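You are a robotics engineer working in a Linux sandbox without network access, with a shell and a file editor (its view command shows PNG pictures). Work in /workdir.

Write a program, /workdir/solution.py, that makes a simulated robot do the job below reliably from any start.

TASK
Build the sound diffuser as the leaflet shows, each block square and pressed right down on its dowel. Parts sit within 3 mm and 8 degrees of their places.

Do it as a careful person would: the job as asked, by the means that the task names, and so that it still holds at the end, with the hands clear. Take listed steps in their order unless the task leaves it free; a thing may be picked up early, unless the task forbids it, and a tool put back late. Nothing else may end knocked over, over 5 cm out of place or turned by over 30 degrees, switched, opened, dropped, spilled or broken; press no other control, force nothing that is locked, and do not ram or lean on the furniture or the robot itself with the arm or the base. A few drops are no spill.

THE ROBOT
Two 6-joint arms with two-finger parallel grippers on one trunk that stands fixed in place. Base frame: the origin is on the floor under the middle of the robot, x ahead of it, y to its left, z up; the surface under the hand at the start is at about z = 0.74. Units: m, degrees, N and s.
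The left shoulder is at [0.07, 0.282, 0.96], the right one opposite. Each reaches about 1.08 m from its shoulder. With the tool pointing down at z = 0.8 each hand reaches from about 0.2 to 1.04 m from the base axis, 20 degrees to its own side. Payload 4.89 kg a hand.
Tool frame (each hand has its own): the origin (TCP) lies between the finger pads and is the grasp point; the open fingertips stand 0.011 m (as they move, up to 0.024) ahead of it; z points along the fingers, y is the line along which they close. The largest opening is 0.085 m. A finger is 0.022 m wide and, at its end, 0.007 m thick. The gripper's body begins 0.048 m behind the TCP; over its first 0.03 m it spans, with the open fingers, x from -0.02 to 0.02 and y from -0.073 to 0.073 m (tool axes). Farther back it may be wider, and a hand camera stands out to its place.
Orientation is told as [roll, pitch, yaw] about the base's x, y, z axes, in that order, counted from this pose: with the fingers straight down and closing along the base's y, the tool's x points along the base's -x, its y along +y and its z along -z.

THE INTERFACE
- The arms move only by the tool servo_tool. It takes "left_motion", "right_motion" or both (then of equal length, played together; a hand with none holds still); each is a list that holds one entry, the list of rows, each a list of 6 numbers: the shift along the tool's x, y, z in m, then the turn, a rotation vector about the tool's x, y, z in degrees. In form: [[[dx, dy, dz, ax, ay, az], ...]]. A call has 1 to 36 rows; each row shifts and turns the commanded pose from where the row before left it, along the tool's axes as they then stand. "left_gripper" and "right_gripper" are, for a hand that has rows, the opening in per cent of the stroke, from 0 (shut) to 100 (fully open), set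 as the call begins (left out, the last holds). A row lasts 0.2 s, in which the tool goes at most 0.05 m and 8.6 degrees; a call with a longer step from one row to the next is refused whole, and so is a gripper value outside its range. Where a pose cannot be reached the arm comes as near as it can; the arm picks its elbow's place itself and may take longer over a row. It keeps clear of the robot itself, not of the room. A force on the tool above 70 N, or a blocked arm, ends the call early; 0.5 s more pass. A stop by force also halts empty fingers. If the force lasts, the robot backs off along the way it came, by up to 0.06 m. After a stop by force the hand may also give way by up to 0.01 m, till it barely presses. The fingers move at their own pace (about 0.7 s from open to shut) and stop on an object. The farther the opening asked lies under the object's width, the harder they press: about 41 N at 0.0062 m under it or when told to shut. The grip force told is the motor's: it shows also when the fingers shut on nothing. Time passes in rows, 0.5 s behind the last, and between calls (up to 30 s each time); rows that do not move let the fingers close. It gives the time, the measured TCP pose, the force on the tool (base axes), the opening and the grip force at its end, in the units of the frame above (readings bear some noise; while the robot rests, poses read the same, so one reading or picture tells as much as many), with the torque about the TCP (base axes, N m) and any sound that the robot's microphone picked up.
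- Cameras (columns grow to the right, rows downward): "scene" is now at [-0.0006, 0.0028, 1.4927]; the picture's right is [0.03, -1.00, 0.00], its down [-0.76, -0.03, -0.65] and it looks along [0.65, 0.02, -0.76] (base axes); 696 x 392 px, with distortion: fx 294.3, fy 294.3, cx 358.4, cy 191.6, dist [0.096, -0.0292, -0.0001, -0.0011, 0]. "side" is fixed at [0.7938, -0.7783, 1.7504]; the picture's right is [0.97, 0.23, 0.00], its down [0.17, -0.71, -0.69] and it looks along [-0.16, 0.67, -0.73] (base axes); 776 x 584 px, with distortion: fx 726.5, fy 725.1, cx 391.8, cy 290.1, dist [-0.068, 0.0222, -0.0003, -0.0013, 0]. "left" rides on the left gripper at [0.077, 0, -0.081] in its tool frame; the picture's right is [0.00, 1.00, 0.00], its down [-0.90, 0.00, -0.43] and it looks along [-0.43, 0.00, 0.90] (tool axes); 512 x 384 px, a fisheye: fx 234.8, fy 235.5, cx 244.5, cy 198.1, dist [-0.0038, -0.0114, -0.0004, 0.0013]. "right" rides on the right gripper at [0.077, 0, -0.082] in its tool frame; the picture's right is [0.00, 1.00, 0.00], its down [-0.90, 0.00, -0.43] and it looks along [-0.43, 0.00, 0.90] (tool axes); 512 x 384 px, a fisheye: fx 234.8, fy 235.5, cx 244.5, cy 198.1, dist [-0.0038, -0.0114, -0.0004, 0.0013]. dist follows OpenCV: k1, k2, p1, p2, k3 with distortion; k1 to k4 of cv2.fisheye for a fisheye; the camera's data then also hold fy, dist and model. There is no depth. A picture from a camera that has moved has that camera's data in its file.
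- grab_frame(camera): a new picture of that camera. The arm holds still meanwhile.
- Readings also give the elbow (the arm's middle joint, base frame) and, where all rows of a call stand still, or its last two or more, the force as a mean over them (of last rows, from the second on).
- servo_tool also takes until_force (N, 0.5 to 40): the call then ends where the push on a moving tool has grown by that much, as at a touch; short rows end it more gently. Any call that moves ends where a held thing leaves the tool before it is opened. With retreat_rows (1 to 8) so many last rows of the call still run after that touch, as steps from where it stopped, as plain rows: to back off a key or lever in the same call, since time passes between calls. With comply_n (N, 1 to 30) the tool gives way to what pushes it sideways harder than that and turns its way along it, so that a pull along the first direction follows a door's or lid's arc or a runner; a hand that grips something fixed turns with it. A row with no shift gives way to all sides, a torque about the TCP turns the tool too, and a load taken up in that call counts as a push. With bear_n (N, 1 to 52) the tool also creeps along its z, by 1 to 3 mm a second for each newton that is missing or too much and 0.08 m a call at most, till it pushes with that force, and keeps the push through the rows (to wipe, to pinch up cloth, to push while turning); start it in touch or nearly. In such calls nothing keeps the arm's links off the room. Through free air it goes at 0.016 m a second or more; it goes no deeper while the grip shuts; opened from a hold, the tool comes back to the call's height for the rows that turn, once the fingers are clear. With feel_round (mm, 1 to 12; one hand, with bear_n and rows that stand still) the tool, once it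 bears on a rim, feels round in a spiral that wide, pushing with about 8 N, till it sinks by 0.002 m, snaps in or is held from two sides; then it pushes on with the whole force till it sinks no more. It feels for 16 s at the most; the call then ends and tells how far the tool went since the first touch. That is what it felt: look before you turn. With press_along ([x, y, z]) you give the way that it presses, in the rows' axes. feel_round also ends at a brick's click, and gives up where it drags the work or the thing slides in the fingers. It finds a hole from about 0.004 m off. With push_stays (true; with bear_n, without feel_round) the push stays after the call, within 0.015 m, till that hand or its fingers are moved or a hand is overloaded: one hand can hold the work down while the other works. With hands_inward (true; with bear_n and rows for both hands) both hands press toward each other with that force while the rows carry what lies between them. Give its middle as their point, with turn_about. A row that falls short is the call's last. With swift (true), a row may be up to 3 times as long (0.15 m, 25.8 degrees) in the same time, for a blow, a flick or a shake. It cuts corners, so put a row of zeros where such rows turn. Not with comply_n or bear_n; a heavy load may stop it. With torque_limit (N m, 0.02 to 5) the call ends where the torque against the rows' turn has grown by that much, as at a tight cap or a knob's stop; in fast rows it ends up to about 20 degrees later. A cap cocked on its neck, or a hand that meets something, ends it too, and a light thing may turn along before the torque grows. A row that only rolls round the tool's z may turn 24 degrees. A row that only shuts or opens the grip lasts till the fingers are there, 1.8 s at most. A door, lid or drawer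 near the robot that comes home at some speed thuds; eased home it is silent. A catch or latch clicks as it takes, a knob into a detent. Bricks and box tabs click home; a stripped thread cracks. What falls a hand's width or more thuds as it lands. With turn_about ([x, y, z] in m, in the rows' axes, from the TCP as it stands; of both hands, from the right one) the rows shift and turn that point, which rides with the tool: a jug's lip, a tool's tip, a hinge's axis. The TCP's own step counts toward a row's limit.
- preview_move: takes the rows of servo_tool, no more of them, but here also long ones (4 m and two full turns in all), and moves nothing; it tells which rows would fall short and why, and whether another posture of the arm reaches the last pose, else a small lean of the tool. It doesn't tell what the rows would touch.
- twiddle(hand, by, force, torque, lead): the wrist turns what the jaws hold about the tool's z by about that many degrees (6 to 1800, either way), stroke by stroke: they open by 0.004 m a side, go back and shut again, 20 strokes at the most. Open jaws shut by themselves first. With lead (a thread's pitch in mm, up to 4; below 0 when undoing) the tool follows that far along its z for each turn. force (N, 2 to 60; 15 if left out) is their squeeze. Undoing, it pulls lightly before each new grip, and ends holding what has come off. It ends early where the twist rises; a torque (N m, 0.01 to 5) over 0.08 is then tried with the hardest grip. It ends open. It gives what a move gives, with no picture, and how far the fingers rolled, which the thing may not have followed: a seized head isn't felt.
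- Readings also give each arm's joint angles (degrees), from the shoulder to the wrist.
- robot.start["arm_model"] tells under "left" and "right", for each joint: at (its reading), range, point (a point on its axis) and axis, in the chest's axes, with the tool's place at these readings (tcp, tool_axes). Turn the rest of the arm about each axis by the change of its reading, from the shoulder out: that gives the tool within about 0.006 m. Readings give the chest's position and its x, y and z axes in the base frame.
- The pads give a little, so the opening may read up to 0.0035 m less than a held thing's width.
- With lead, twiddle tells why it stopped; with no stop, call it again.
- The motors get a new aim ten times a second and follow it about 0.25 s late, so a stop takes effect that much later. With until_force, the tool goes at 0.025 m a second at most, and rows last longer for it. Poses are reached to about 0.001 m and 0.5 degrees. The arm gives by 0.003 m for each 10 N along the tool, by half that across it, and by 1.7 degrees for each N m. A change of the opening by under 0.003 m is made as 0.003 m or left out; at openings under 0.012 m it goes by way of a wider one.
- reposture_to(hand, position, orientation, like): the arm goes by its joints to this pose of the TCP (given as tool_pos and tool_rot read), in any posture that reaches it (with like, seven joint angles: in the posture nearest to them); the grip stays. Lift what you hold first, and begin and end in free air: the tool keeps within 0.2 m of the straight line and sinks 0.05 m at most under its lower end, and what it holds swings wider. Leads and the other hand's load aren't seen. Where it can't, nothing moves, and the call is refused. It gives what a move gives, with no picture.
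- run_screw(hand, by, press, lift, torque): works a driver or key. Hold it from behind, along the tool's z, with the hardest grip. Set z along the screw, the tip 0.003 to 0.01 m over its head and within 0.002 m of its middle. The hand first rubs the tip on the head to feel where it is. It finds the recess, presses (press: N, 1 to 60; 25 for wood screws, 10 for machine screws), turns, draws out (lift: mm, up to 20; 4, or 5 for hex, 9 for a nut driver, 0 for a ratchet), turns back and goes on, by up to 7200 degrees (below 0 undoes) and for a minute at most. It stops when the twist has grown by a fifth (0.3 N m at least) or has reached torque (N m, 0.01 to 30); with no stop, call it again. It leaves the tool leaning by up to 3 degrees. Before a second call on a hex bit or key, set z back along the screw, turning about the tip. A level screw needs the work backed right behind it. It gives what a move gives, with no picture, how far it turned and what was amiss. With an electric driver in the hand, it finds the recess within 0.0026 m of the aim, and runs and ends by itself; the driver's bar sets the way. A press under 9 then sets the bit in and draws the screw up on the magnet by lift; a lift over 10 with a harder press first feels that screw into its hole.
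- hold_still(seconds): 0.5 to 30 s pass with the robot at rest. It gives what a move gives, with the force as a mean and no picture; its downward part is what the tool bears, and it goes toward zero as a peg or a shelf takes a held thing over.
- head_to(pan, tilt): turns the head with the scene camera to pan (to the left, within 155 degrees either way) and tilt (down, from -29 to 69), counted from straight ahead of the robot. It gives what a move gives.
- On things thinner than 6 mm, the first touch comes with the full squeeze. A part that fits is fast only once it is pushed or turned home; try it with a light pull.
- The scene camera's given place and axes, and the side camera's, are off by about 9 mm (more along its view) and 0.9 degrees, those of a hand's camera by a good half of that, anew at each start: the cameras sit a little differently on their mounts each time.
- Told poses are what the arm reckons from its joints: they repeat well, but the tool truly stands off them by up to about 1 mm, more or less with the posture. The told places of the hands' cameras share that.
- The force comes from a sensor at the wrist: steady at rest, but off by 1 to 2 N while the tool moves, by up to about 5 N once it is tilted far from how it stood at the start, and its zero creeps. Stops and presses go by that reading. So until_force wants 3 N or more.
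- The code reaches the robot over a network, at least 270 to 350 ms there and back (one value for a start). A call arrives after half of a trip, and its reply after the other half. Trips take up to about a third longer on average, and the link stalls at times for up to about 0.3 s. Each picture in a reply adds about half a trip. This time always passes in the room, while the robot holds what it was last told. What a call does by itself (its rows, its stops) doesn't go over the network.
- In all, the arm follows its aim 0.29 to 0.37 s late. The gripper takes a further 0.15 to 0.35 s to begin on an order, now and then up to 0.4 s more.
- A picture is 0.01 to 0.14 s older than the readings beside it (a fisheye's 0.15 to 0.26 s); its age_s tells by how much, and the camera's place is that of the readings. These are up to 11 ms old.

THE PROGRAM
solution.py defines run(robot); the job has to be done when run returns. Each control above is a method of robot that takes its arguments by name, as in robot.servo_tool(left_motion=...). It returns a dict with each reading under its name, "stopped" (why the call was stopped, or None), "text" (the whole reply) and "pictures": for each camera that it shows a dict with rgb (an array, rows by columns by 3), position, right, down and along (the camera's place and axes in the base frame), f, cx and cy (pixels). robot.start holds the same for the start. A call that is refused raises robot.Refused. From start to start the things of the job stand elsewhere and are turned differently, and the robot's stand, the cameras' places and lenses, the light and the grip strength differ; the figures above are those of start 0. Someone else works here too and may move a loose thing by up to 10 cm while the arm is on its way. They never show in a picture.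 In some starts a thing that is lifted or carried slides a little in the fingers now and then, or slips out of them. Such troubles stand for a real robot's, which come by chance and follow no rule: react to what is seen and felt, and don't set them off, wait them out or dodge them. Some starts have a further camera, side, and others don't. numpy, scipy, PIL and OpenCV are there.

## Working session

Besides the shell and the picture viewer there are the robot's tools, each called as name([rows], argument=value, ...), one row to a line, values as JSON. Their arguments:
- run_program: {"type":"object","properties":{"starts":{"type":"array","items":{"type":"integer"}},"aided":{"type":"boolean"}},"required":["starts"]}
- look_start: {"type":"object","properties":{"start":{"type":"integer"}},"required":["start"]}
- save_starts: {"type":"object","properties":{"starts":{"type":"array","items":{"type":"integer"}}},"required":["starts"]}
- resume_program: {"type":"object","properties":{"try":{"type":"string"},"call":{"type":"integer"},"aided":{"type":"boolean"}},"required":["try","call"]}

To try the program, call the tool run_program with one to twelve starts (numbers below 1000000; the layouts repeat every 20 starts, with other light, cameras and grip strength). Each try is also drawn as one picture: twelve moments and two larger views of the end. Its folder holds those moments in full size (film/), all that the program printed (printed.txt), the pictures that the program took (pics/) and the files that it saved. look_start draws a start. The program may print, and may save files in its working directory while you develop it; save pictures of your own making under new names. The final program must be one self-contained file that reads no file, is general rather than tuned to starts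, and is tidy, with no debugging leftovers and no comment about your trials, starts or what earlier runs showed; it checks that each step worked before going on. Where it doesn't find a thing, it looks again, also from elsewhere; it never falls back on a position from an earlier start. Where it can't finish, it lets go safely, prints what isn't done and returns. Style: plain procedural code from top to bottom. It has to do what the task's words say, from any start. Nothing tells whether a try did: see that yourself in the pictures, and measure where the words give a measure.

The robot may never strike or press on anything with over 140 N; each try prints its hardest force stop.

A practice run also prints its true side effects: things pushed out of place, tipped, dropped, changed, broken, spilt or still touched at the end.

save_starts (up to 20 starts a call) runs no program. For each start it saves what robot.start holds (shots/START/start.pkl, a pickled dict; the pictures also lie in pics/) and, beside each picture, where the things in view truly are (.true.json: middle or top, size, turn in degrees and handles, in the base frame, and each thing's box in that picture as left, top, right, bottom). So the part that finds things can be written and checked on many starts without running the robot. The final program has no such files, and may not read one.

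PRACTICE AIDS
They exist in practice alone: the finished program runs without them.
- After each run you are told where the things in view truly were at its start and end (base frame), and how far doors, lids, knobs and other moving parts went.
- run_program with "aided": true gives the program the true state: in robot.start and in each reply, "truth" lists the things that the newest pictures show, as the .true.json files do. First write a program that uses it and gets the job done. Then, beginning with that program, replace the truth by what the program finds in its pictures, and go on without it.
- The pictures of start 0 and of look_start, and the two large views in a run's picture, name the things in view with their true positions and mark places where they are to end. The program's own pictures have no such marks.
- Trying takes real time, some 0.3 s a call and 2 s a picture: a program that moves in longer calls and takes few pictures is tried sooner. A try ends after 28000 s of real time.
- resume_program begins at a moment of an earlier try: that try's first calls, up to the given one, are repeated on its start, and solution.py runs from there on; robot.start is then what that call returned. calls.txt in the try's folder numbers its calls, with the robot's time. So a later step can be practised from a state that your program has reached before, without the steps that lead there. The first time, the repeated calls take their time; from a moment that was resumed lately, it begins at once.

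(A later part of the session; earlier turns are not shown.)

```bash
cd /workdir; cat src/b_see.py
```

```text
# ---------------------------------------------------------------- pictures

def camera_pose(view, mount=None):
    if view.hand is None:
        return view.tool
    mount = world.mounts[view.hand] if mount is None else mount
    return nudged(view.tool @ pose(CAMERA_PLACE, CAMERA_AXES), mount)


def project(view, points, camera=None):
    local = to_local(camera_pose(view) if camera is None else camera, points)
    lens, k = view.lens, view.lens["dist"]
    radius = np.hypot(local[..., 0], local[..., 1]) + 1e-12
    if lens["model"] == "fisheye":
        angle = np.minimum(np.arctan2(radius, local[..., 2]), 1.7)
        bent = angle * np.polyval([k[3], k[2], k[1], k[0], 1], angle ** 2)
    else:
        slope = np.minimum(radius / np.maximum(local[..., 2], 1e-3), 1.6)
        bent = slope * np.polyval([k[4], k[1], k[0], 1], slope ** 2)
    return local[..., :2] * (bent / radius)[..., None] * [lens["f"], lens["fy"]] + [lens["cx"], lens["cy"]]


def sample(image, pixels, how=cv2.INTER_LINEAR, outside=0):
    grid = pixels.reshape(len(pixels), -1, 2).astype(np.float32)
    values = cv2.remap(image, grid, None, how, borderValue=outside)
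    return values.reshape(pixels.shape[:-1] + image.shape[2:])


def labels_at(view, points):
    return sample(view.labels, project(view, points), cv2.INTER_NEAREST, HIDDEN)


def make_view(picture, hand=None, tool=None, gap=STROKE):
    """A picture with its tints: the logs of red and of blue over green."""
    if hand is None:
        tool = pose(picture["position"], np.array([picture[k] for k in ("right", "down", "along")]).T)
    rgb = picture["rgb"].astype(np.float32)
    logs = np.log(cv2.GaussianBlur(rgb, (0, 0), 1.0) + 4)
    lens = {k: picture[k] for k in ("f", "fy", "cx", "cy", "dist", "model")}
    view = SimpleNamespace(hand=hand, tool=tool, gap=gap, lens=lens, rgb=rgb, logs=logs,
                           tints=logs[..., ::2] - logs[..., 1:2])
    mask_hand(view)
    return view


def mask_hand(view):
    """Marks the pixels inside the lens's circle (lit), and those of them that the gripper leaves free."""
    rows, columns = np.indices(view.rgb.shape[:2])
    lens = view.lens
    view.lit = np.uint8((np.hypot(columns - lens["cx"], rows - lens["cy"]) < 1.05 * lens["f"]) | (view.hand is None))
    view.free = view.lit.copy()
    if view.hand is not None:
        spheres = hand_spheres(view.gap)
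        centres = to_base(view.tool, spheres[:, :3])
        ranges = np.linalg.norm(centres - camera_pose(view)[:3, 3], axis=1)
        for pixel, size in zip(project(view, centres), lens["f"] * (spheres[:, 3] + 0.002) / ranges):
            cv2.circle(view.free, tuple(int(v) for v in pixel), int(size), 0, -1)


def table_points(x_range, y_range, step):
    """A grid on the table, given in the board's axes."""
    return to_base(world.board, lattice(np.arange(*x_range, step), np.arange(*y_range, step), [-BOARD_THICKNESS]))


def learn_table_tint(views):
    points = table_points((-0.3, 0.1), (-0.4, 0.4), 0.008)
    tints = []
    for view in views:
        pixels = project(view, points)
        tints.append(sample(view.tints, pixels)[sample(view.free, pixels, cv2.INTER_NEAREST) > 0])
    world.tints[views[0].hand] = np.median(np.vstack(tints), axis=0)


def classify(view):
    """Gives each pixel a share in each block colour and a label, going by its tint against the table's."""
    mask_hand(view)
    red, blue = np.moveaxis(view.tints - world.tints[view.hand], -1, 0)
    margins = (np.minimum(-0.25 - blue, 0.28 - red) / 0.12, (red - 0.28) / 0.14, (-0.27 - red) / 0.2,
               np.minimum((blue - 0.5 * red - 0.105) / 0.08, (red + 0.27) / 0.1))
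    view.shares = np.clip(np.stack(margins) + 0.5, 0, 1).astype(np.float32)
    view.labels = np.where(view.shares.max(0) > 0.5, view.shares.argmax(0), BARE).astype(np.uint8)
    view.labels[view.free == 0] = HIDDEN


# ---------------------------------------------------------------- the board and the cameras

def spot_board(view):
    """Score and pose of the best match of a reddish plate with a black strip."""
    step, span = 0.003, 38
    points = lattice(np.arange(0.25, 1.15, step), np.arange(-0.6, 0.75, step), [TABLE_HEIGHT + BOARD_THICKNESS])
    pixels = project(view, points)
    seen = sample(view.free, pixels, cv2.INTER_NEAREST) > 0
    if seen.mean() < 0.05:
        return 0.0, np.eye(4)
    red = sample(view.tints, pixels)[..., 0]
    red = np.clip(red - np.median(red[seen]), -0.25, 0.25) * seen
    light = sample(view.logs, pixels).mean(-1)
    light = np.clip(light - cv2.GaussianBlur(light, (0, 0), 6), -0.6, 0.3) * seen
    patch = step * lattice(np.arange(-span, span + 1), np.arange(-span, span + 1), [0])
    matches = []
    for yaw in range(-18, 19, 3):
        x, y, _ = np.moveaxis(patch @ euler(yaw=yaw), -1, 0)
        strip = (abs(x + 0.091) < 0.006) & (abs(y) < 0.035)
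        around = (abs(x + 0.091) < 0.02) & (abs(y) < 0.06)
        plate = (abs(x + 0.006) < 0.094) & (abs(y) < 0.088) & ~strip
        score = (cv2.matchTemplate(red, np.float32(plate), cv2.TM_CCOEFF_NORMED)
                 + cv2.matchTemplate(light, np.float32(around / around.sum() - strip / strip.sum()), cv2.TM_CCORR))
        i, j = np.unravel_index(score.argmax(), score.shape)
        matches.append((score[i, j], pose(points[i + span, j + span], euler(yaw=yaw))))
    return max(matches, key=lambda match: match[0])


def match_grid(view):
    """Four points of the board and their pixels, from a search for its whole grid."""
    step, span, slack = 0.001, 105, 30
    axis = step * np.arange(-span - slack, span + slack + 1)
    flat = lattice(axis, axis, [0])
    light = np.log(sample(view.rgb[..., :2].mean(-1), project(view, to_base(world.board, flat))) + 5)
    sharp = cv2.GaussianBlur(light, (0, 0), 0.8)
    layers = [np.clip(cv2.GaussianBlur(light, (0, 0), sigmaX=a, sigmaY=b) - sharp, -limit, limit)
              for a, b, limit in ((0.8, 3, 0.08), (3, 0.8, 0.08), (8, 8, 0.3))]
    corners = lattice([-0.06, 0.06], [-0.06, 0.06], [0]).reshape(-1, 3)
    best = -np.inf
    for yaw, scale in product(np.arange(-3, 3.1, 1.5), np.arange(0.92, 1.09, 0.02)):
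        x, y, _ = np.moveaxis(flat[slack:-slack, slack:-slack] @ euler(yaw=yaw) / scale, -1, 0)
        inside = (abs(x) < 0.083) & (abs(y) < 0.083)
        masks = [inside * np.exp(-0.5 * (((v + PITCH / 2) % PITCH - PITCH / 2) / step) ** 2) for v in (x, y)]
        masks.append((abs(x + 0.091) < 0.006) & (abs(y) < 0.035))
        score = sum(weight * cv2.matchTemplate(layer, np.float32(mask / mask.sum()), cv2.TM_CCORR)
                    for layer, mask, weight in zip(layers, masks, (1, 1, 0.3)))
        if score.max() > best:
            best, (i, j) = score.max(), np.unravel_index(score.argmax(), score.shape)
            found = corners @ euler(yaw=yaw).T * scale + [(i - slack) * step, (j - slack) * step, 0]
    pixels = project(view, to_base(world.board, found))
    return np.tile(corners, (2, 1)), np.tile(pixels, (2, 1)), 0.5 * np.repeat(np.eye(2), 4, 0)


def cross_sections(view, frame, middles, alongs, offsets):
    """Pixels across short pieces of line, with each piece's middle pixel and normal."""
    pixels = project(view, to_base(frame, middles[:, None] + alongs[:, None] * np.linspace(-1, 1, 9)[:, None]))
    normals = unit(pixels[:, -1] - pixels[:, 0])[:, ::-1] * [-1, 1]
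    return pixels[:, :, None] + normals[:, None, None] * offsets[:, None], pixels[:, 4], normals


def peaks(strength, offsets, window):
    """Offset and height of each row's best peak, or a height of nought."""
    left, middle, right = strength[:, :-2], strength[:, 1:-1], strength[:, 2:]
    heights = np.where((middle >= left) & (middle >= right) & (abs(offsets[1:-1]) <= window), middle, 0)
    best = np.arange(len(heights)), (heights * np.exp(-0.7 * (offsets[1:-1] / window) ** 2)).argmax(1)
    between = 0.5 * (left - right) / np.minimum(left - 2 * middle + right, -1e-9)
    return offsets[1:-1][best[1]] + np.clip(between[best], -1, 1) * (offsets[1] - offsets[0]), heights[best]


def trace_grid(view, window):
    """Points on the board's grid lines, their pixels and weighted normals."""
    lines = lattice(PITCH * np.arange(-2, 3), PITCH * np.arange(-1.75, 2, 0.5), [0]).reshape(-1, 3)
    middles = np.vstack([lines, lines[:, [1, 0, 2]]])
    alongs = np.repeat([[0, 0.009, 0], [0.009, 0, 0]], len(lines), 0)
    offsets = np.arange(-7, 7.01, 0.25)
    pixels, centres, normals = cross_sections(view, world.board, middles, alongs, offsets)
    light = sample(view.rgb[..., :2].mean(-1), pixels).mean(1)
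    ridge = 16 * gaussian_filter1d(light / (light.mean(1, keepdims=True) + 3), 4, axis=1, order=2)
    shift, height = peaks(ridge, offsets, window)
    good = (height > 0.008) & (height < 0.12) & (sample(view.free, centres, cv2.INTER_NEAREST) > 0)
    weights = np.clip(height / 0.025, 0.3, 1)[:, None]
    return middles[good], (centres + normals * shift[:, None])[good], (normals * weights)[good]


def calibrate(views, board_spread):
    """Fits a camera's seat on its hand, and the board's pose, to the grid. Tells if the lines agree."""
    hand, first = views[0].hand, world.board
    spread = np.r_[0.006, 0.006, 0.012, [0.01] * 3, board_spread]
    guess = np.r_[world.mounts[hand], np.zeros(6)]

    def misses(x):
        board = nudged(first, x[6:])
        return np.concatenate([((project(view, to_base(board, points), camera_pose(view, x[:6])) - pixels)
                                * normals).sum(1) for view, (points, pixels, normals) in zip(views, marks)])

    for window in (None, 4, 2, 1.5):
        marks = [trace_grid(view, window) if window else match_grid(view) for view in views]
        guess = least_squares(lambda x: np.r_[misses(x) / 0.3, x / spread], guess, x_scale=0.001,
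                              loss="cauchy" if window else "soft_l1").x
        world.mounts[hand], world.board = guess[:6], nudged(first, guess[6:])
    return (abs(misses(guess)) < 0.25).sum() > 20 * len(views)


# ---------------------------------------------------------------- what is on the table

def mean_step(views, inner, outer, layer):
    """By how much a layer of the pictures rises from the inner points to the outer, over the last axis."""
    total = count = 0
    for view in views:
        pixels = [project(view, points) for points in (inner, outer)]
        low, high = (sample(layer(view), spots) for spots in pixels)
        seen = np.all([sample(view.labels, spots, cv2.INTER_NEAREST, HIDDEN) != HIDDEN for spots in pixels], axis=0)
        total, count = total + (np.clip(high - low, -0.2, 0.2) * seen).sum(-1), count + seen.sum(-1)
    return total / (count + 20)


def find_walls(views):
    """Where the wood gives way to the grey of a wall, behind the board and to its left."""
    for axis, points in enumerate((table_points((0.2, 0.7), (-0.5, 0.5), 0.004),
                                   table_points((-0.35, 0.3), (0.2, 0.7), 0.004).swapaxes(0, 1))):
        rise = mean_step(views, points[:-4], points[4:], lambda view: view.tints[..., 1])
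        world.walls[axis] = 0.208 + 0.004 * rise.argmax() if rise.max() > 0.08 else 0.7


def find_leaflet(views):
    """Finds the leaflet by the line where its white front meets the table, then by its side edges."""
    step = 0.003
    points = table_points((0.05, 0.45), (-0.6, 0.6), step)
    paper = mean_step(views, (points - [0.005, 0, 0])[..., None, :], (points + [0.005, 0, 0])[..., None, :],
                      lambda view: view.logs[..., 2] + view.tints[..., 1])
    paper = np.float32(paper / (paper.max() + 1e-9))
    patch = step * lattice(np.arange(-35, 36), np.arange(-72, 73), [0])
    matches = []
    for yaw in np.arange(-24, 24.1, 0.75):
        x, y, _ = np.moveaxis(patch @ euler(yaw=yaw), -1, 0)
        foot = (abs(x) < 0.005) & (abs(y) < LEAFLET_WIDTH / 2)
        score = cv2.filter2D(paper, -1, np.float32(foot / foot.sum()), borderType=cv2.BORDER_CONSTANT)
        place = points[np.unravel_index(score.argmax(), score.shape)]
        matches.append((score.max(), pose(place, world.board[:3, :3] @ euler(yaw=yaw))))
    score, frame = max(matches, key=lambda match: match[0])
    shifts = np.arange(-0.12, 0.12, 0.002)
    face = shifts[:, None, None] * [0, 1, 0] + np.linspace(0.02, 0.6, 40)[:, None] * LEAFLET_TOP
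    edges = [to_base(frame, np.hstack([face + [0, width, 0], face - [0, width, 0]]))
             for width in (LEAFLET_WIDTH / 2 + 0.004, LEAFLET_WIDTH / 2 - 0.004)]
    rise = mean_step(views, *edges, lambda view: view.logs[..., 2] + view.tints[..., 1])
    world.leaflet = frame @ pose((0, shifts[rise.argmax()], 0))
    world.dbg = (score, rise.max())
    return score > 0.3 and rise.max() > 0.05


def outline(view, frame, corners):
    """The pixels inside a flat polygon."""
    rim = np.vstack([np.linspace(a, b, 30) for a, b in zip(corners, np.roll(corners, -1, 0))])
    mask = np.zeros_like(view.labels)
    return cv2.fillPoly(mask, [np.round(project(view, to_base(frame, rim))).astype(np.int32)], 1)


def hide_leaflet(view):
    """Drops the labels on the leaflet, whose print has the blocks' colours."""
    side = np.array([0, LEAFLET_WIDTH / 2, 0])
    mask = sum(outline(view, world.leaflet, np.array([foot - side, foot + side, LEAFLET_TOP + side, LEAFLET_TOP - side]))
               for foot in (np.zeros(3), np.array([LEAFLET_DEPTH, 0, 0])))
    view.labels[cv2.dilate(mask, np.ones((9, 9))) > 0] = HIDDEN


def hide_walls(view):
    back, left = world.walls - 0.006
    corners = np.array([[x, y, -BOARD_THICKNESS] for x, y in ((-0.45, -0.55), (back, -0.55), (back, left), (-0.45, left))])
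    view.labels[(outline(view, world.board, corners) == 0) & (view.labels >= GREY)] = HIDDEN


def screens(block):
    """The solids that may hide a block from a camera."""
    return np.array([leaflet_planes()] + [box_planes(other.pose, half_size(other) + 0.001)
                                          for other in world.blocks if other is not block])


def trace_edges(view, block, window, solids):
    """Points on a block's edges, the pixels where they show and weighted normals; also how many should show."""
    half, eye = half_size(block), camera_pose(view)[:3, 3]
    facing = to_local(block.pose, eye)
    middles, alongs, outer = [], [], []
    for axis, first, second in product(range(3), (-1, 1), (-1, 1)):
        a, b = (axis + 1) % 3, (axis + 2) % 3
        faces = int(facing[a] * first > half[a]) + int(facing[b] * second > half[b])
        pieces = int(half[axis] / 0.006)
        for place in np.linspace(-1, 1, 2 * pieces + 1)[1::2] * (half[axis] - 0.002) if faces else ():
            middles.append(np.roll([place, first * half[a], second * half[b]], axis))
            alongs.append(np.roll([(half[axis] - 0.002) / pieces, 0, 0], axis))
            outer.append(faces == 1)
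    middles, alongs, outer = np.array(middles), np.array(alongs), np.array(outer)
    offsets = np.arange(-window - 4, window + 4.01, 0.5)
    pixels, centres, normals = cross_sections(view, block.pose, middles, alongs, offsets)
    colours = sample(view.rgb, pixels).mean(1)
    slope = np.linalg.norm(gaussian_filter1d(colours, 1.6, axis=1, order=1), axis=2)
    slope /= np.linalg.norm(colours, axis=2).mean(1, keepdims=True) + 10
    share = sample(view.shares[block.colour], pixels).mean(1)
    before, after = np.roll(share, 5, 1), np.roll(share, -5, 1)
    outward = np.sign(((centres - project(view, block.pose[:3, 3])) * normals).sum(1))[:, None]
    fitting = np.where(outer[:, None], 0.15 + np.maximum(outward * (before - after), 0), np.minimum(before, after))
    shift, height = peaks(slope * gaussian_filter1d(fitting, 3, axis=1), offsets, window)
    usable = view.lit if block is world.held else view.free
    visible = (sample(usable, centres, cv2.INTER_NEAREST) > 0) & ~screened(eye, to_base(block.pose, middles), solids)
    good = visible & (height > 0.004)
    weights = np.clip(height / 0.03, 0.2, 1)[:, None]
    swell = np.where(outer, outward[:, 0], 0) * weights[:, 0]
    return (middles[good], (centres + normals * shift[:, None])[good], (normals * weights)[good], swell[good],
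            visible.sum())


def fit_edges(block, views, axes, spread, windows=(4, 2.5, 1.5)):
    """Moves a block onto its edges in the views; spread tells how freely along and about the axes.

    Returns the share of its visible edges that lie where the pictures have one.
    """
    solids, pivot = screens(block), pose(block.pose[:3, 3], axes)
    seat, cameras = np.linalg.inv(pivot) @ block.pose, [camera_pose(view) for view in views]
    spread, guess = np.r_[spread, 0.3], np.zeros(7)

    def misses(x):
        frame = nudged(pivot, x * spread) @ seat
        return np.concatenate([((project(view, to_base(frame, points), camera) - pixels) * normals).sum(1)
                               + swell * x[6] * spread[6]
                               for view, camera, (points, pixels, normals, swell, _) in zip(views, cameras, marks)])

    for window in windows:
        marks = [trace_edges(view, block, window, solids) for view in views]
        start = misses(guess)
        slopes = np.array([misses(guess + 0.01 * step) - start for step in np.eye(7)]).T / 0.01
        change = np.zeros(7)
        for _ in range(8):
            weighted = slopes.T / (0.4 ** 2 + ((start + slopes @ change) * 2 / window) ** 2)
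            change = -np.linalg.solve(weighted @ slopes + np.eye(7), weighted @ start + guess)
        guess += change
        block.pose = nudged(pivot, guess * spread) @ seat
    weights = np.concatenate([np.linalg.norm(mark[2], axis=1) for mark in marks])
    return (abs(misses(guess)) < 0.8 * weights).sum() / (sum(mark[4] for mark in marks) + 1)


def colour_share(block, views):
    """How much of a block's visible body has its colour, and on how many samples that rests."""
    points = to_base(block.pose, lattice(*[np.linspace(-1, 1, 4)] * 3).reshape(-1, 3) * (half_size(block) - 0.003))
    solids = screens(block)
    labels = np.concatenate([labels_at(view, points)[~screened(camera_pose(view)[:3, 3], points, solids)]
                             for view in views])
    count = (labels != HIDDEN).sum()
    return (labels == block.colour).sum() / max(count, 1), count


def weigh_hole(block, views):
    """Adds what the views show of the two end faces to the block's record of dark spots."""
    angles = np.linspace(0, 2 * np.pi, 16, endpoint=False)
    ring = np.c_[np.cos(angles), np.sin(angles), 0 * angles]
    solids = screens(block)
    for view, end in product(views, (0, 1)):
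        face = block.pose @ pose(UP * (2 * end - 1) * half_size(block)[2], euler(roll=180 * (1 - end)))
        eye = camera_pose(view)[:3, 3]
        sight = to_local(face, eye)
        breadth = 0.008 * view.lens["f"] * sight[2] / (sight @ sight)
        points = to_base(face, ring * np.array([0.002, 0.010])[:, None, None])
        if breadth < 2.5 or sight[2] < 0.3 * np.linalg.norm(sight) or screened(eye, points[1], solids).any():
            continue
        pixels = project(view, points)
        if sample(view.free, pixels, cv2.INTER_NEAREST).all():
            spot, rim = np.log(sample(view.rgb.sum(-1), pixels) + 10)
            block.spots[end].append((breadth, np.percentile(rim, 30) - spot.mean()))


def hole_side(block):
    """1 where the hole is known to be at the block's foot, -1 at its head, else 0."""
    dark, sure = [], []
    for spots in block.spots:
        breadth, depth = np.array(spots + [(1.0, 0.0)]).T
        dark.append(np.average(depth, weights=breadth ** 2))
        sure.append(breadth.max() > 6)
    if max(dark) > 0.1 and max(dark) > 3 * min(dark):
        return 1 if dark[0] > dark[1] else -1
    if all(sure) and abs(dark[0] - dark[1]) > 0.03:
        return 1 if dark[0] > dark[1] else -1
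    return 0


def new_block(colour, frame):
    return SimpleNamespace(name=object(), colour=colour, pose=frame, placed=False, staged=False, rests=[], spots=([], []))


def is_upright(block):
    return abs(block.pose[2, 2]) > 0.995


RESTING = (0.005, 0.005, 0.0003, 0.002, 0.002, 0.2)
STEP = 0.004
LEVELS = np.array([0.008, 0.022, 0.033, 0.048, 0.062, 0.074, 0.087, 0.099])


def resting_matches(colour, evidence, ground):
    """The best place for a standing and for a lying block in a grid of evidence, with their scores."""
    patch = STEP * lattice(np.arange(-15, 16), np.arange(-15, 16), [0])
    best = []
    for lying, height, reach in ((0, LENGTHS[colour], HALF), (1, 2 * HALF, LENGTHS[colour] / 2)):
        layer, matches = evidence[LEVELS < height].mean(0), []
        for yaw in range(0, 90 + 90 * lying, 6):
            x, y, _ = np.moveaxis(abs(patch @ euler(yaw=yaw)), -1, 0)
            plan = np.clip((reach - x) / STEP + 0.5, 0, 1) * np.clip((HALF - y) / STEP + 0.5, 0, 1)
            score = cv2.filter2D(layer, -1, np.float32(plan / plan.sum()))
            place = ground[np.unravel_index(score.argmax(), score.shape)] + UP * height / 2
            matches.append((score.max(), pose(place, world.board[:3, :3] @ euler(0, 90 * lying, yaw))))
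        best.append(max(matches, key=lambda match: match[0]))
    return best


def missing(colour):
    return sum(row.count(colour) for row in PLAN) - sum(block.colour == colour for block in world.blocks)


def find_blocks(views):
    """Explains the coloured pixels by blocks that stand or lie on the table, the clearest first."""
    ground = table_points((-0.42, world.walls[0]), (-0.52, world.walls[1]), STEP)
    cells = ground + UP * LEVELS[:, None, None, None]
    labels = np.array([labels_at(view, cells.reshape(-1, cells.shape[2], 3)).reshape(cells.shape[:3]) for view in views])
    votes = [(labels == label).sum(0) for label in range(HIDDEN)]
    evidence = np.float32((np.array(votes[:BARE]) - 2 * votes[BARE]) / (sum(votes) + 1))
    likely = evidence.max(0) > 0

    def rule_out(frame, half):
        inside = likely.copy()
        inside[likely] = distances(cells[likely], box_planes(frame, half)[None])[:, 0] < 0.001
        evidence[:, inside] = -1

    rule_out(world.board, (0.1, 0.088, 0.02))
    world.blocks = [block for block in world.blocks if block.placed]
    for block in world.blocks:
        rule_out(block.pose, half_size(block))
    options = {colour: resting_matches(colour, evidence[colour], ground) for colour in range(4) if missing(colour)}
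    while options:
        colour = max(options, key=lambda c: max(score for score, _ in options[c]))
        matches = options.pop(colour)
        best = max(score for score, _ in matches)
        if best < 0.1:
            break
        block = new_block(colour, None)
        block.rivals = [frame for score, frame in matches if score > best - 0.25]
        block.best = best
        choose_pose(block, views)
        world.blocks.append(block)
        rule_out(block.pose, half_size(block))
        if missing(colour):
            options[colour] = resting_matches(colour, evidence[colour], ground)
    for block in [block for block in world.blocks if not block.placed]:
        block.fit = choose_pose(block, views)
        if block.fit < 1.2:
            world.blocks.remove(block)
        else:
            weigh_hole(block, views)


def choose_pose(block, views):
    """Fits each of a block's rival poses, takes the best and returns its mark, 2 at the most."""
    marks = []
    for index, block.pose in enumerate(block.rivals):
        marks.append(fit_edges(block, views, np.eye(3), RESTING) + colour_share(block, views)[0])
        block.rivals[index] = block.pose
    block.pose = block.rivals[np.argmax(marks)]
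    block.marks = marks
    return max(marks)
```

```bash
cd /workdir; cat src/c_move.py
```

```text
# ---------------------------------------------------------------- the arms

def tool_pose(hand):
    return pose(world.reading[hand + "_tool_pos"], euler(*world.reading[hand + "_tool_rot"]) @ DOWN)


def finger_gap(hand):
    return world.reading[hand + "_finger_gap"]


def shoulder(hand):
    return np.array([0.06, 0.42 * SIDES[hand], 0.96])


def posture(hand, tool):
    """How the arm stands for a tool pose: its stretch, its heading, its last joint and its wrist as spheres."""
    wrist = tool[:3, 3] - 0.242 * tool[:3, 2]
    x, y, _ = wrist - shoulder(hand)
    heading = np.arctan2(y, x) + SIDES[hand] * np.arcsin(min(1, 0.134 / np.hypot(x, y)))
    across = np.array([-np.sin(heading), np.cos(heading), 0])
    link = unit(np.cross(tool[:3, 2], across))
    second = wrist - 0.1 * link
    first = second + SIDES[hand] * 0.127 * across
    twist = np.arctan2(np.cross(link, tool[:3, 0]) @ tool[:3, 2], -link @ tool[:3, 0])
    spheres = np.c_[[wrist, (wrist + second) / 2, second, (second + first) / 2, first], [0.06, 0.05, 0.06, 0.05, 0.06]]
    return np.linalg.norm(first - shoulder(hand)), heading, twist, spheres


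def in_reach(hand, tool):
    stretch, _, twist, _ = posture(hand, tool)
    return 0.22 < stretch < REACH and abs(twist) < np.radians(170)


def coordinates(hand, tool):
    """Place, lean and yaw of the tool, with the yaw counted the way the last joint has to go."""
    axis = np.cross(-UP, tool[:3, 2])
    lean = unit(axis) * np.arctan2(np.linalg.norm(axis), -tool[2, 2])
    rest = turn(-lean) @ tool[:3, :3] @ DOWN
    yaw = np.arctan2(rest[1, 0], rest[0, 0])
    _, heading, twist, _ = posture(hand, tool)
    return np.r_[tool[:3, 3], lean, yaw + 2 * np.pi * np.round((heading + twist - yaw) / (2 * np.pi))]


def between(hand, start, goal, step):
    """The poses from start to goal, at most step and 8 degrees apart."""
    a, b = coordinates(hand, start), coordinates(hand, goal)
    swing = np.degrees(np.linalg.norm(b[3:6] - a[3:6]) + abs(b[6] - a[6]))
    count = int(max(np.linalg.norm(b[:3] - a[:3]) / step, swing / 8)) + 1
    return [pose(v[:3], turn(v[3:6]) @ turn(UP * v[6]) @ DOWN) for v in np.linspace(a, b, count + 1)[1:]]


def obstacles(leave_out=()):
    """The things on and round the table, as solids grown by what isn't known about them."""
    back, left = world.walls
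    fixed = (((back + 0.49, 0, 0), (0.5, 2, 2)), ((0, left + 0.49, 0), (2, 0.5, 2)),
             ((0.2, -1.03, 0), (0.4, 0.5, 0.12)), ((0.6, -1.08, 0), (0.45, 0.5, 0.27)))
    solids = [box_planes(world.board @ pose(middle), half) for middle, half in fixed]
    solids.append(leaflet_planes() - [0, 0, 0, 0.003])
    return np.array(solids + [box_planes(block.pose, half_size(block))
                              for block in world.blocks if block not in leave_out])


def ground():
    """The table, the board, its dowels and its brackets as solids."""
    boxes = (((0, 0, -BOARD_THICKNESS - 0.5), (2, 2, 0.5)), ((-0.006, 0, -0.02), (0.094, 0.088, 0.02)),
             ((0, 0, 0), (0.064, 0.064, DOWEL)), ((0, 0, -0.024), (0.011, 0.11, 0.02)))
    return np.array([box_planes(world.board @ pose(middle), half) for middle, half in boxes])


def clearance(hand, tool, gap, solids, load=None):
    """The least distance from the hand, the wrist and a load (a block, and its pose in the tool frame) to the solids."""
    local = np.vstack([hand_spheres(gap), [*CAMERA_PLACE, 0.03], [0.045, 0, -0.105, 0.025]])
    if load is not None:
        points = lattice(*[np.linspace(-1, 1, n) for n in (3, 3, 5)]).reshape(-1, 3) * half_size(load[0])
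        local = np.vstack([local, np.c_[to_base(load[1], points), np.zeros(len(points))]])
    spheres = np.vstack([np.c_[to_base(tool, local[:, :3]), local[:, 3]], posture(hand, tool)[3]])
    return (distances(spheres[:, :3], solids).min(1) - spheres[:, 3]).min()


def move(hand, way, gap=None, step=0.04, pause=0, **options):
    """Takes the tool through the poses of the way. Tells whether the robot stopped it early."""
    here, rows = tool_pose(hand), [[0.0] * 6] * pause
    for goal in way:
        for there in between(hand, here, goal, step):
            change = np.linalg.inv(here) @ there
            rows.append([*change[:3, 3].tolist(), *Rotation.from_matrix(change[:3, :3]).as_rotvec(degrees=True).tolist()])
            here = there
    rows.append([0.0] * 6)
    if gap is not None:
        options[hand + "_gripper"] = 100 * gap / STROKE
    for first in range(0, len(rows), 36):
        world.reading = world.robot.servo_tool(**{hand + "_motion": [rows[first:first + 36]]}, **options)
        world.sounds += world.reading["text"]
        if world.held is not None:
            if finger_gap(hand) < 0.028:
                raise Setback("a block slipped out of the fingers")
            world.held.pose = tool_pose(hand) @ world.seat
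        if world.reading["stopped"]:
            return True
    return False


def move_freely(hand, way, **options):
    """A move that is to touch nothing and to arrive."""
    if move(hand, way, **options):
        raise Setback("the arm was stopped")
    if np.linalg.norm(tool_pose(hand)[:3, 3] - way[-1][:3, 3]) > 0.015:
        raise Setback("the arm fell short")


def route(hand, start, goal, gap):
    """The shortest of a few up-and-over ways that keeps well clear of things, else the clearest."""
    solids = np.vstack([obstacles([world.held]), ground()])
    load = None if world.held is None else (world.held, world.seat)
    ends = [min(clearance(hand, end, gap, solids, load) - 0.002, 0.025) for end in (start, goal)]
    top = max(start[2, 3], goal[2, 3], 0 if load else world.board[2, 3] + 0.15)
    ways = [[pose(np.r_[end[:2, 3] - pull * unit(end[:2, 3] - shoulder(hand)[:2]), top + lift], end[:3, :3])
             for end, pull in zip((start, goal), pulls)] + [goal]
            for lift, *pulls in sorted(product((0, 0.025, 0.05, 0.08, 0.12, 0.17, 0.23), (0, 0.04, 0.1), (0, 0.04, 0.1)), key=sum)]
    best, fallback = -0.02, None
    for way in ways:
        lack = 0
        for a, b, wanted in zip([start] + way, way, (ends[0], 0.025, ends[1])):
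            for tool in between(hand, a, b, 0.025):
                room = clearance(hand, tool, gap, solids, load)
                if room < min(0.001, *ends) or posture(hand, tool)[0] > max(REACH + 0.005, posture(hand, start)[0]):
                    lack = -1
                lack = min(lack, room - wanted)
                if lack <= best:
                    break
            if lack <= best:
                break
        if lack > best:
            best, fallback = lack, way
        if best == 0:
            break
    if fallback is None:
        raise Setback("no clear way")
    return [tool for tool, last in zip(fallback, [start] + fallback) if tool is goal or abs(tool - last).max() > 0.002]


def park(hand):
    spot = pose(to_base(world.board, (-0.2, 0.22, 0.3)) if hand == "left" else (0.42, -0.42, 1.05), DOWN)
    if np.linalg.norm(tool_pose(hand)[:3, 3] - spot[:3, 3]) > 0.02:
        move_freely(hand, route(hand, tool_pose(hand), spot, finger_gap(hand)))


def travel(hand, goal, gap=None):
    """Takes a hand to a pose in free air, with the other one out of its way."""
    park("right" if hand == "left" else "left")
    move_freely(hand, route(hand, tool_pose(hand), goal, max(gap or 0, finger_gap(hand))), gap=gap)


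def take_picture(hand):
    picture = world.robot.grab_frame(camera=hand)["pictures"][hand]
    return make_view(picture, hand, tool_pose(hand), finger_gap(hand))


def look(hand):
    view = take_picture(hand)
    classify(view)
    hide_leaflet(view)
    hide_walls(view)
    return view


def viewpoint(hand, target, distance, angles):
    """A tool pose that shows the target clear of the fingers, leaning as far as reach and walls ask."""
    sight = CAMERA_PLACE + distance * np.array([-0.225, 0, 0.974])
    solids = np.vstack([obstacles(), ground()])
    for lean, away in product(np.radians(range(0, 46, 6)), (shoulder(hand) - target, [0, -SIDES[hand], 0])):
        axes = turn(lean * unit(np.cross(UP, away))) @ euler(*angles) @ DOWN
        tool = pose(target - axes @ sight, axes)
        if in_reach(hand, tool) and clearance(hand, tool, STROKE, solids) > 0.03:
            return tool
    return None


def visit(hand, stations):
    """Pictures from those stations (x and y from the board's middle, distance, tool angles) that can be reached."""
    views = []
    for x, y, distance, *angles in stations:
        tool = viewpoint(hand, to_base(world.board, (x, y, 0)), distance, angles)
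        if tool is not None:
            travel(hand, tool, STROKE)
            views.append(take_picture(hand))
    return views


# ---------------------------------------------------------------- looking the table over

BOARD_STATIONS = {
    "left": ((0, 0, 0.42, 0, 8, 0), (0, 0, 0.23, 0, 0, -90), (0, 0, 0.23, 0, 0, 0), (0, 0, 0.23, 0, 0, 90),
             (0, 0, 0.25, 0, 28, 0), (0, 0, 0.25, -22, 0, 0)),
    "right": ((0, 0, 0.36, 0, 0, 0), (0, 0, 0.28, 0, 0, 0), (0, 0, 0.28, 0, 0, 80))}
TABLE_STATIONS = {
    "left": ((0.14, 0.28, 0.34, 0, 8, 0), (0.04, 0.36, 0.32, 0, 0, 40), (-0.14, 0.22, 0.34, 0, 0, 0), (-0.12, -0.08, 0.34, 0, 0, 0)),
    "right": ((0.14, -0.28, 0.34, 0, 8, 0), (0.04, -0.36, 0.32, 0, 0, -40), (-0.14, -0.26, 0.34, 0, 0, 0))}


def get_bearings():
    """Finds the board, calibrates both hand cameras on it and finds the leaflet and the walls."""
    pictures = world.robot.start["pictures"]
    views = [make_view(pictures["scene"])] + [make_view(pictures[hand], hand, tool_pose(hand)) for hand in SIDES]
    for pan in (20, -20, 0):
        score, world.board = max(map(spot_board, views), key=lambda match: match[0])
        world.leaflet = world.board @ pose((0.11, 0, -BOARD_THICKNESS))
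        views = visit("left", BOARD_STATIONS["left"]) if score > 0.5 else []
        if len(views) > 3 and calibrate(views, (0.02, 0.02, 0.001, 1e-5, 1e-5, 0.1)):
            break
        world.mounts["left"] = np.zeros(6)
        world.reading = world.robot.head_to(pan=pan, tilt=50)
        views = views[:1] + [make_view(world.robot.grab_frame(camera="scene")["pictures"]["scene"])]
    else:
        raise Setback("the board wasn't found")
    learn_table_tint(views)
    find_surroundings(views)
    views += visit("left", TABLE_STATIONS["left"])
    rights = visit("right", BOARD_STATIONS["right"])
    if not (rights and calibrate(rights, [1e-5] * 6)):
        world.mounts["right"] = np.zeros(6)
    rights += visit("right", TABLE_STATIONS["right"])
    learn_table_tint(rights)
    return views + rights


def find_surroundings(views):
    for view in views:
        classify(view)
    if not find_leaflet(views):
        raise Setback("the leaflet wasn't found")
    for view in views:
        hide_leaflet(view)
    find_walls(views)
    for view in views:
        hide_walls(view)


def survey():
    """Looks the whole table over afresh."""
    views = visit("left", BOARD_STATIONS["left"][:1] + TABLE_STATIONS["left"])
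    return views + visit("right", BOARD_STATIONS["right"][:1] + TABLE_STATIONS["right"])


def take_stock(views):
    """Finds everything in the views; where a block is missing, looks again from other sides."""
    for yaw in (60, -60, None):
        find_surroundings(views)
        find_blocks(views)
        if yaw is None or not any(map(missing, range(4))):
            return
        views = views + visit("left", [(x, y, 0.3, 0, 0, yaw) for x, y in ((0.18, 0.3), (-0.1, 0.3), (0, 0), (-0.25, 0))])
        views = views + visit("right", [(x, y, 0.3, 0, 0, yaw) for x, y in ((0.18, -0.3), (-0.1, -0.3))])


def check_scene(view):
    for block in world.blocks:
        if block is not world.held and np.linalg.norm(block.pose[:3, 3] - view.tool[:3, 3]) < 0.25:
            share, count = colour_share(block, [view])
            if count > 32 and share < 0.3:
                raise Setback(f"a {NAMES[block.colour]} block isn't where it was")
```

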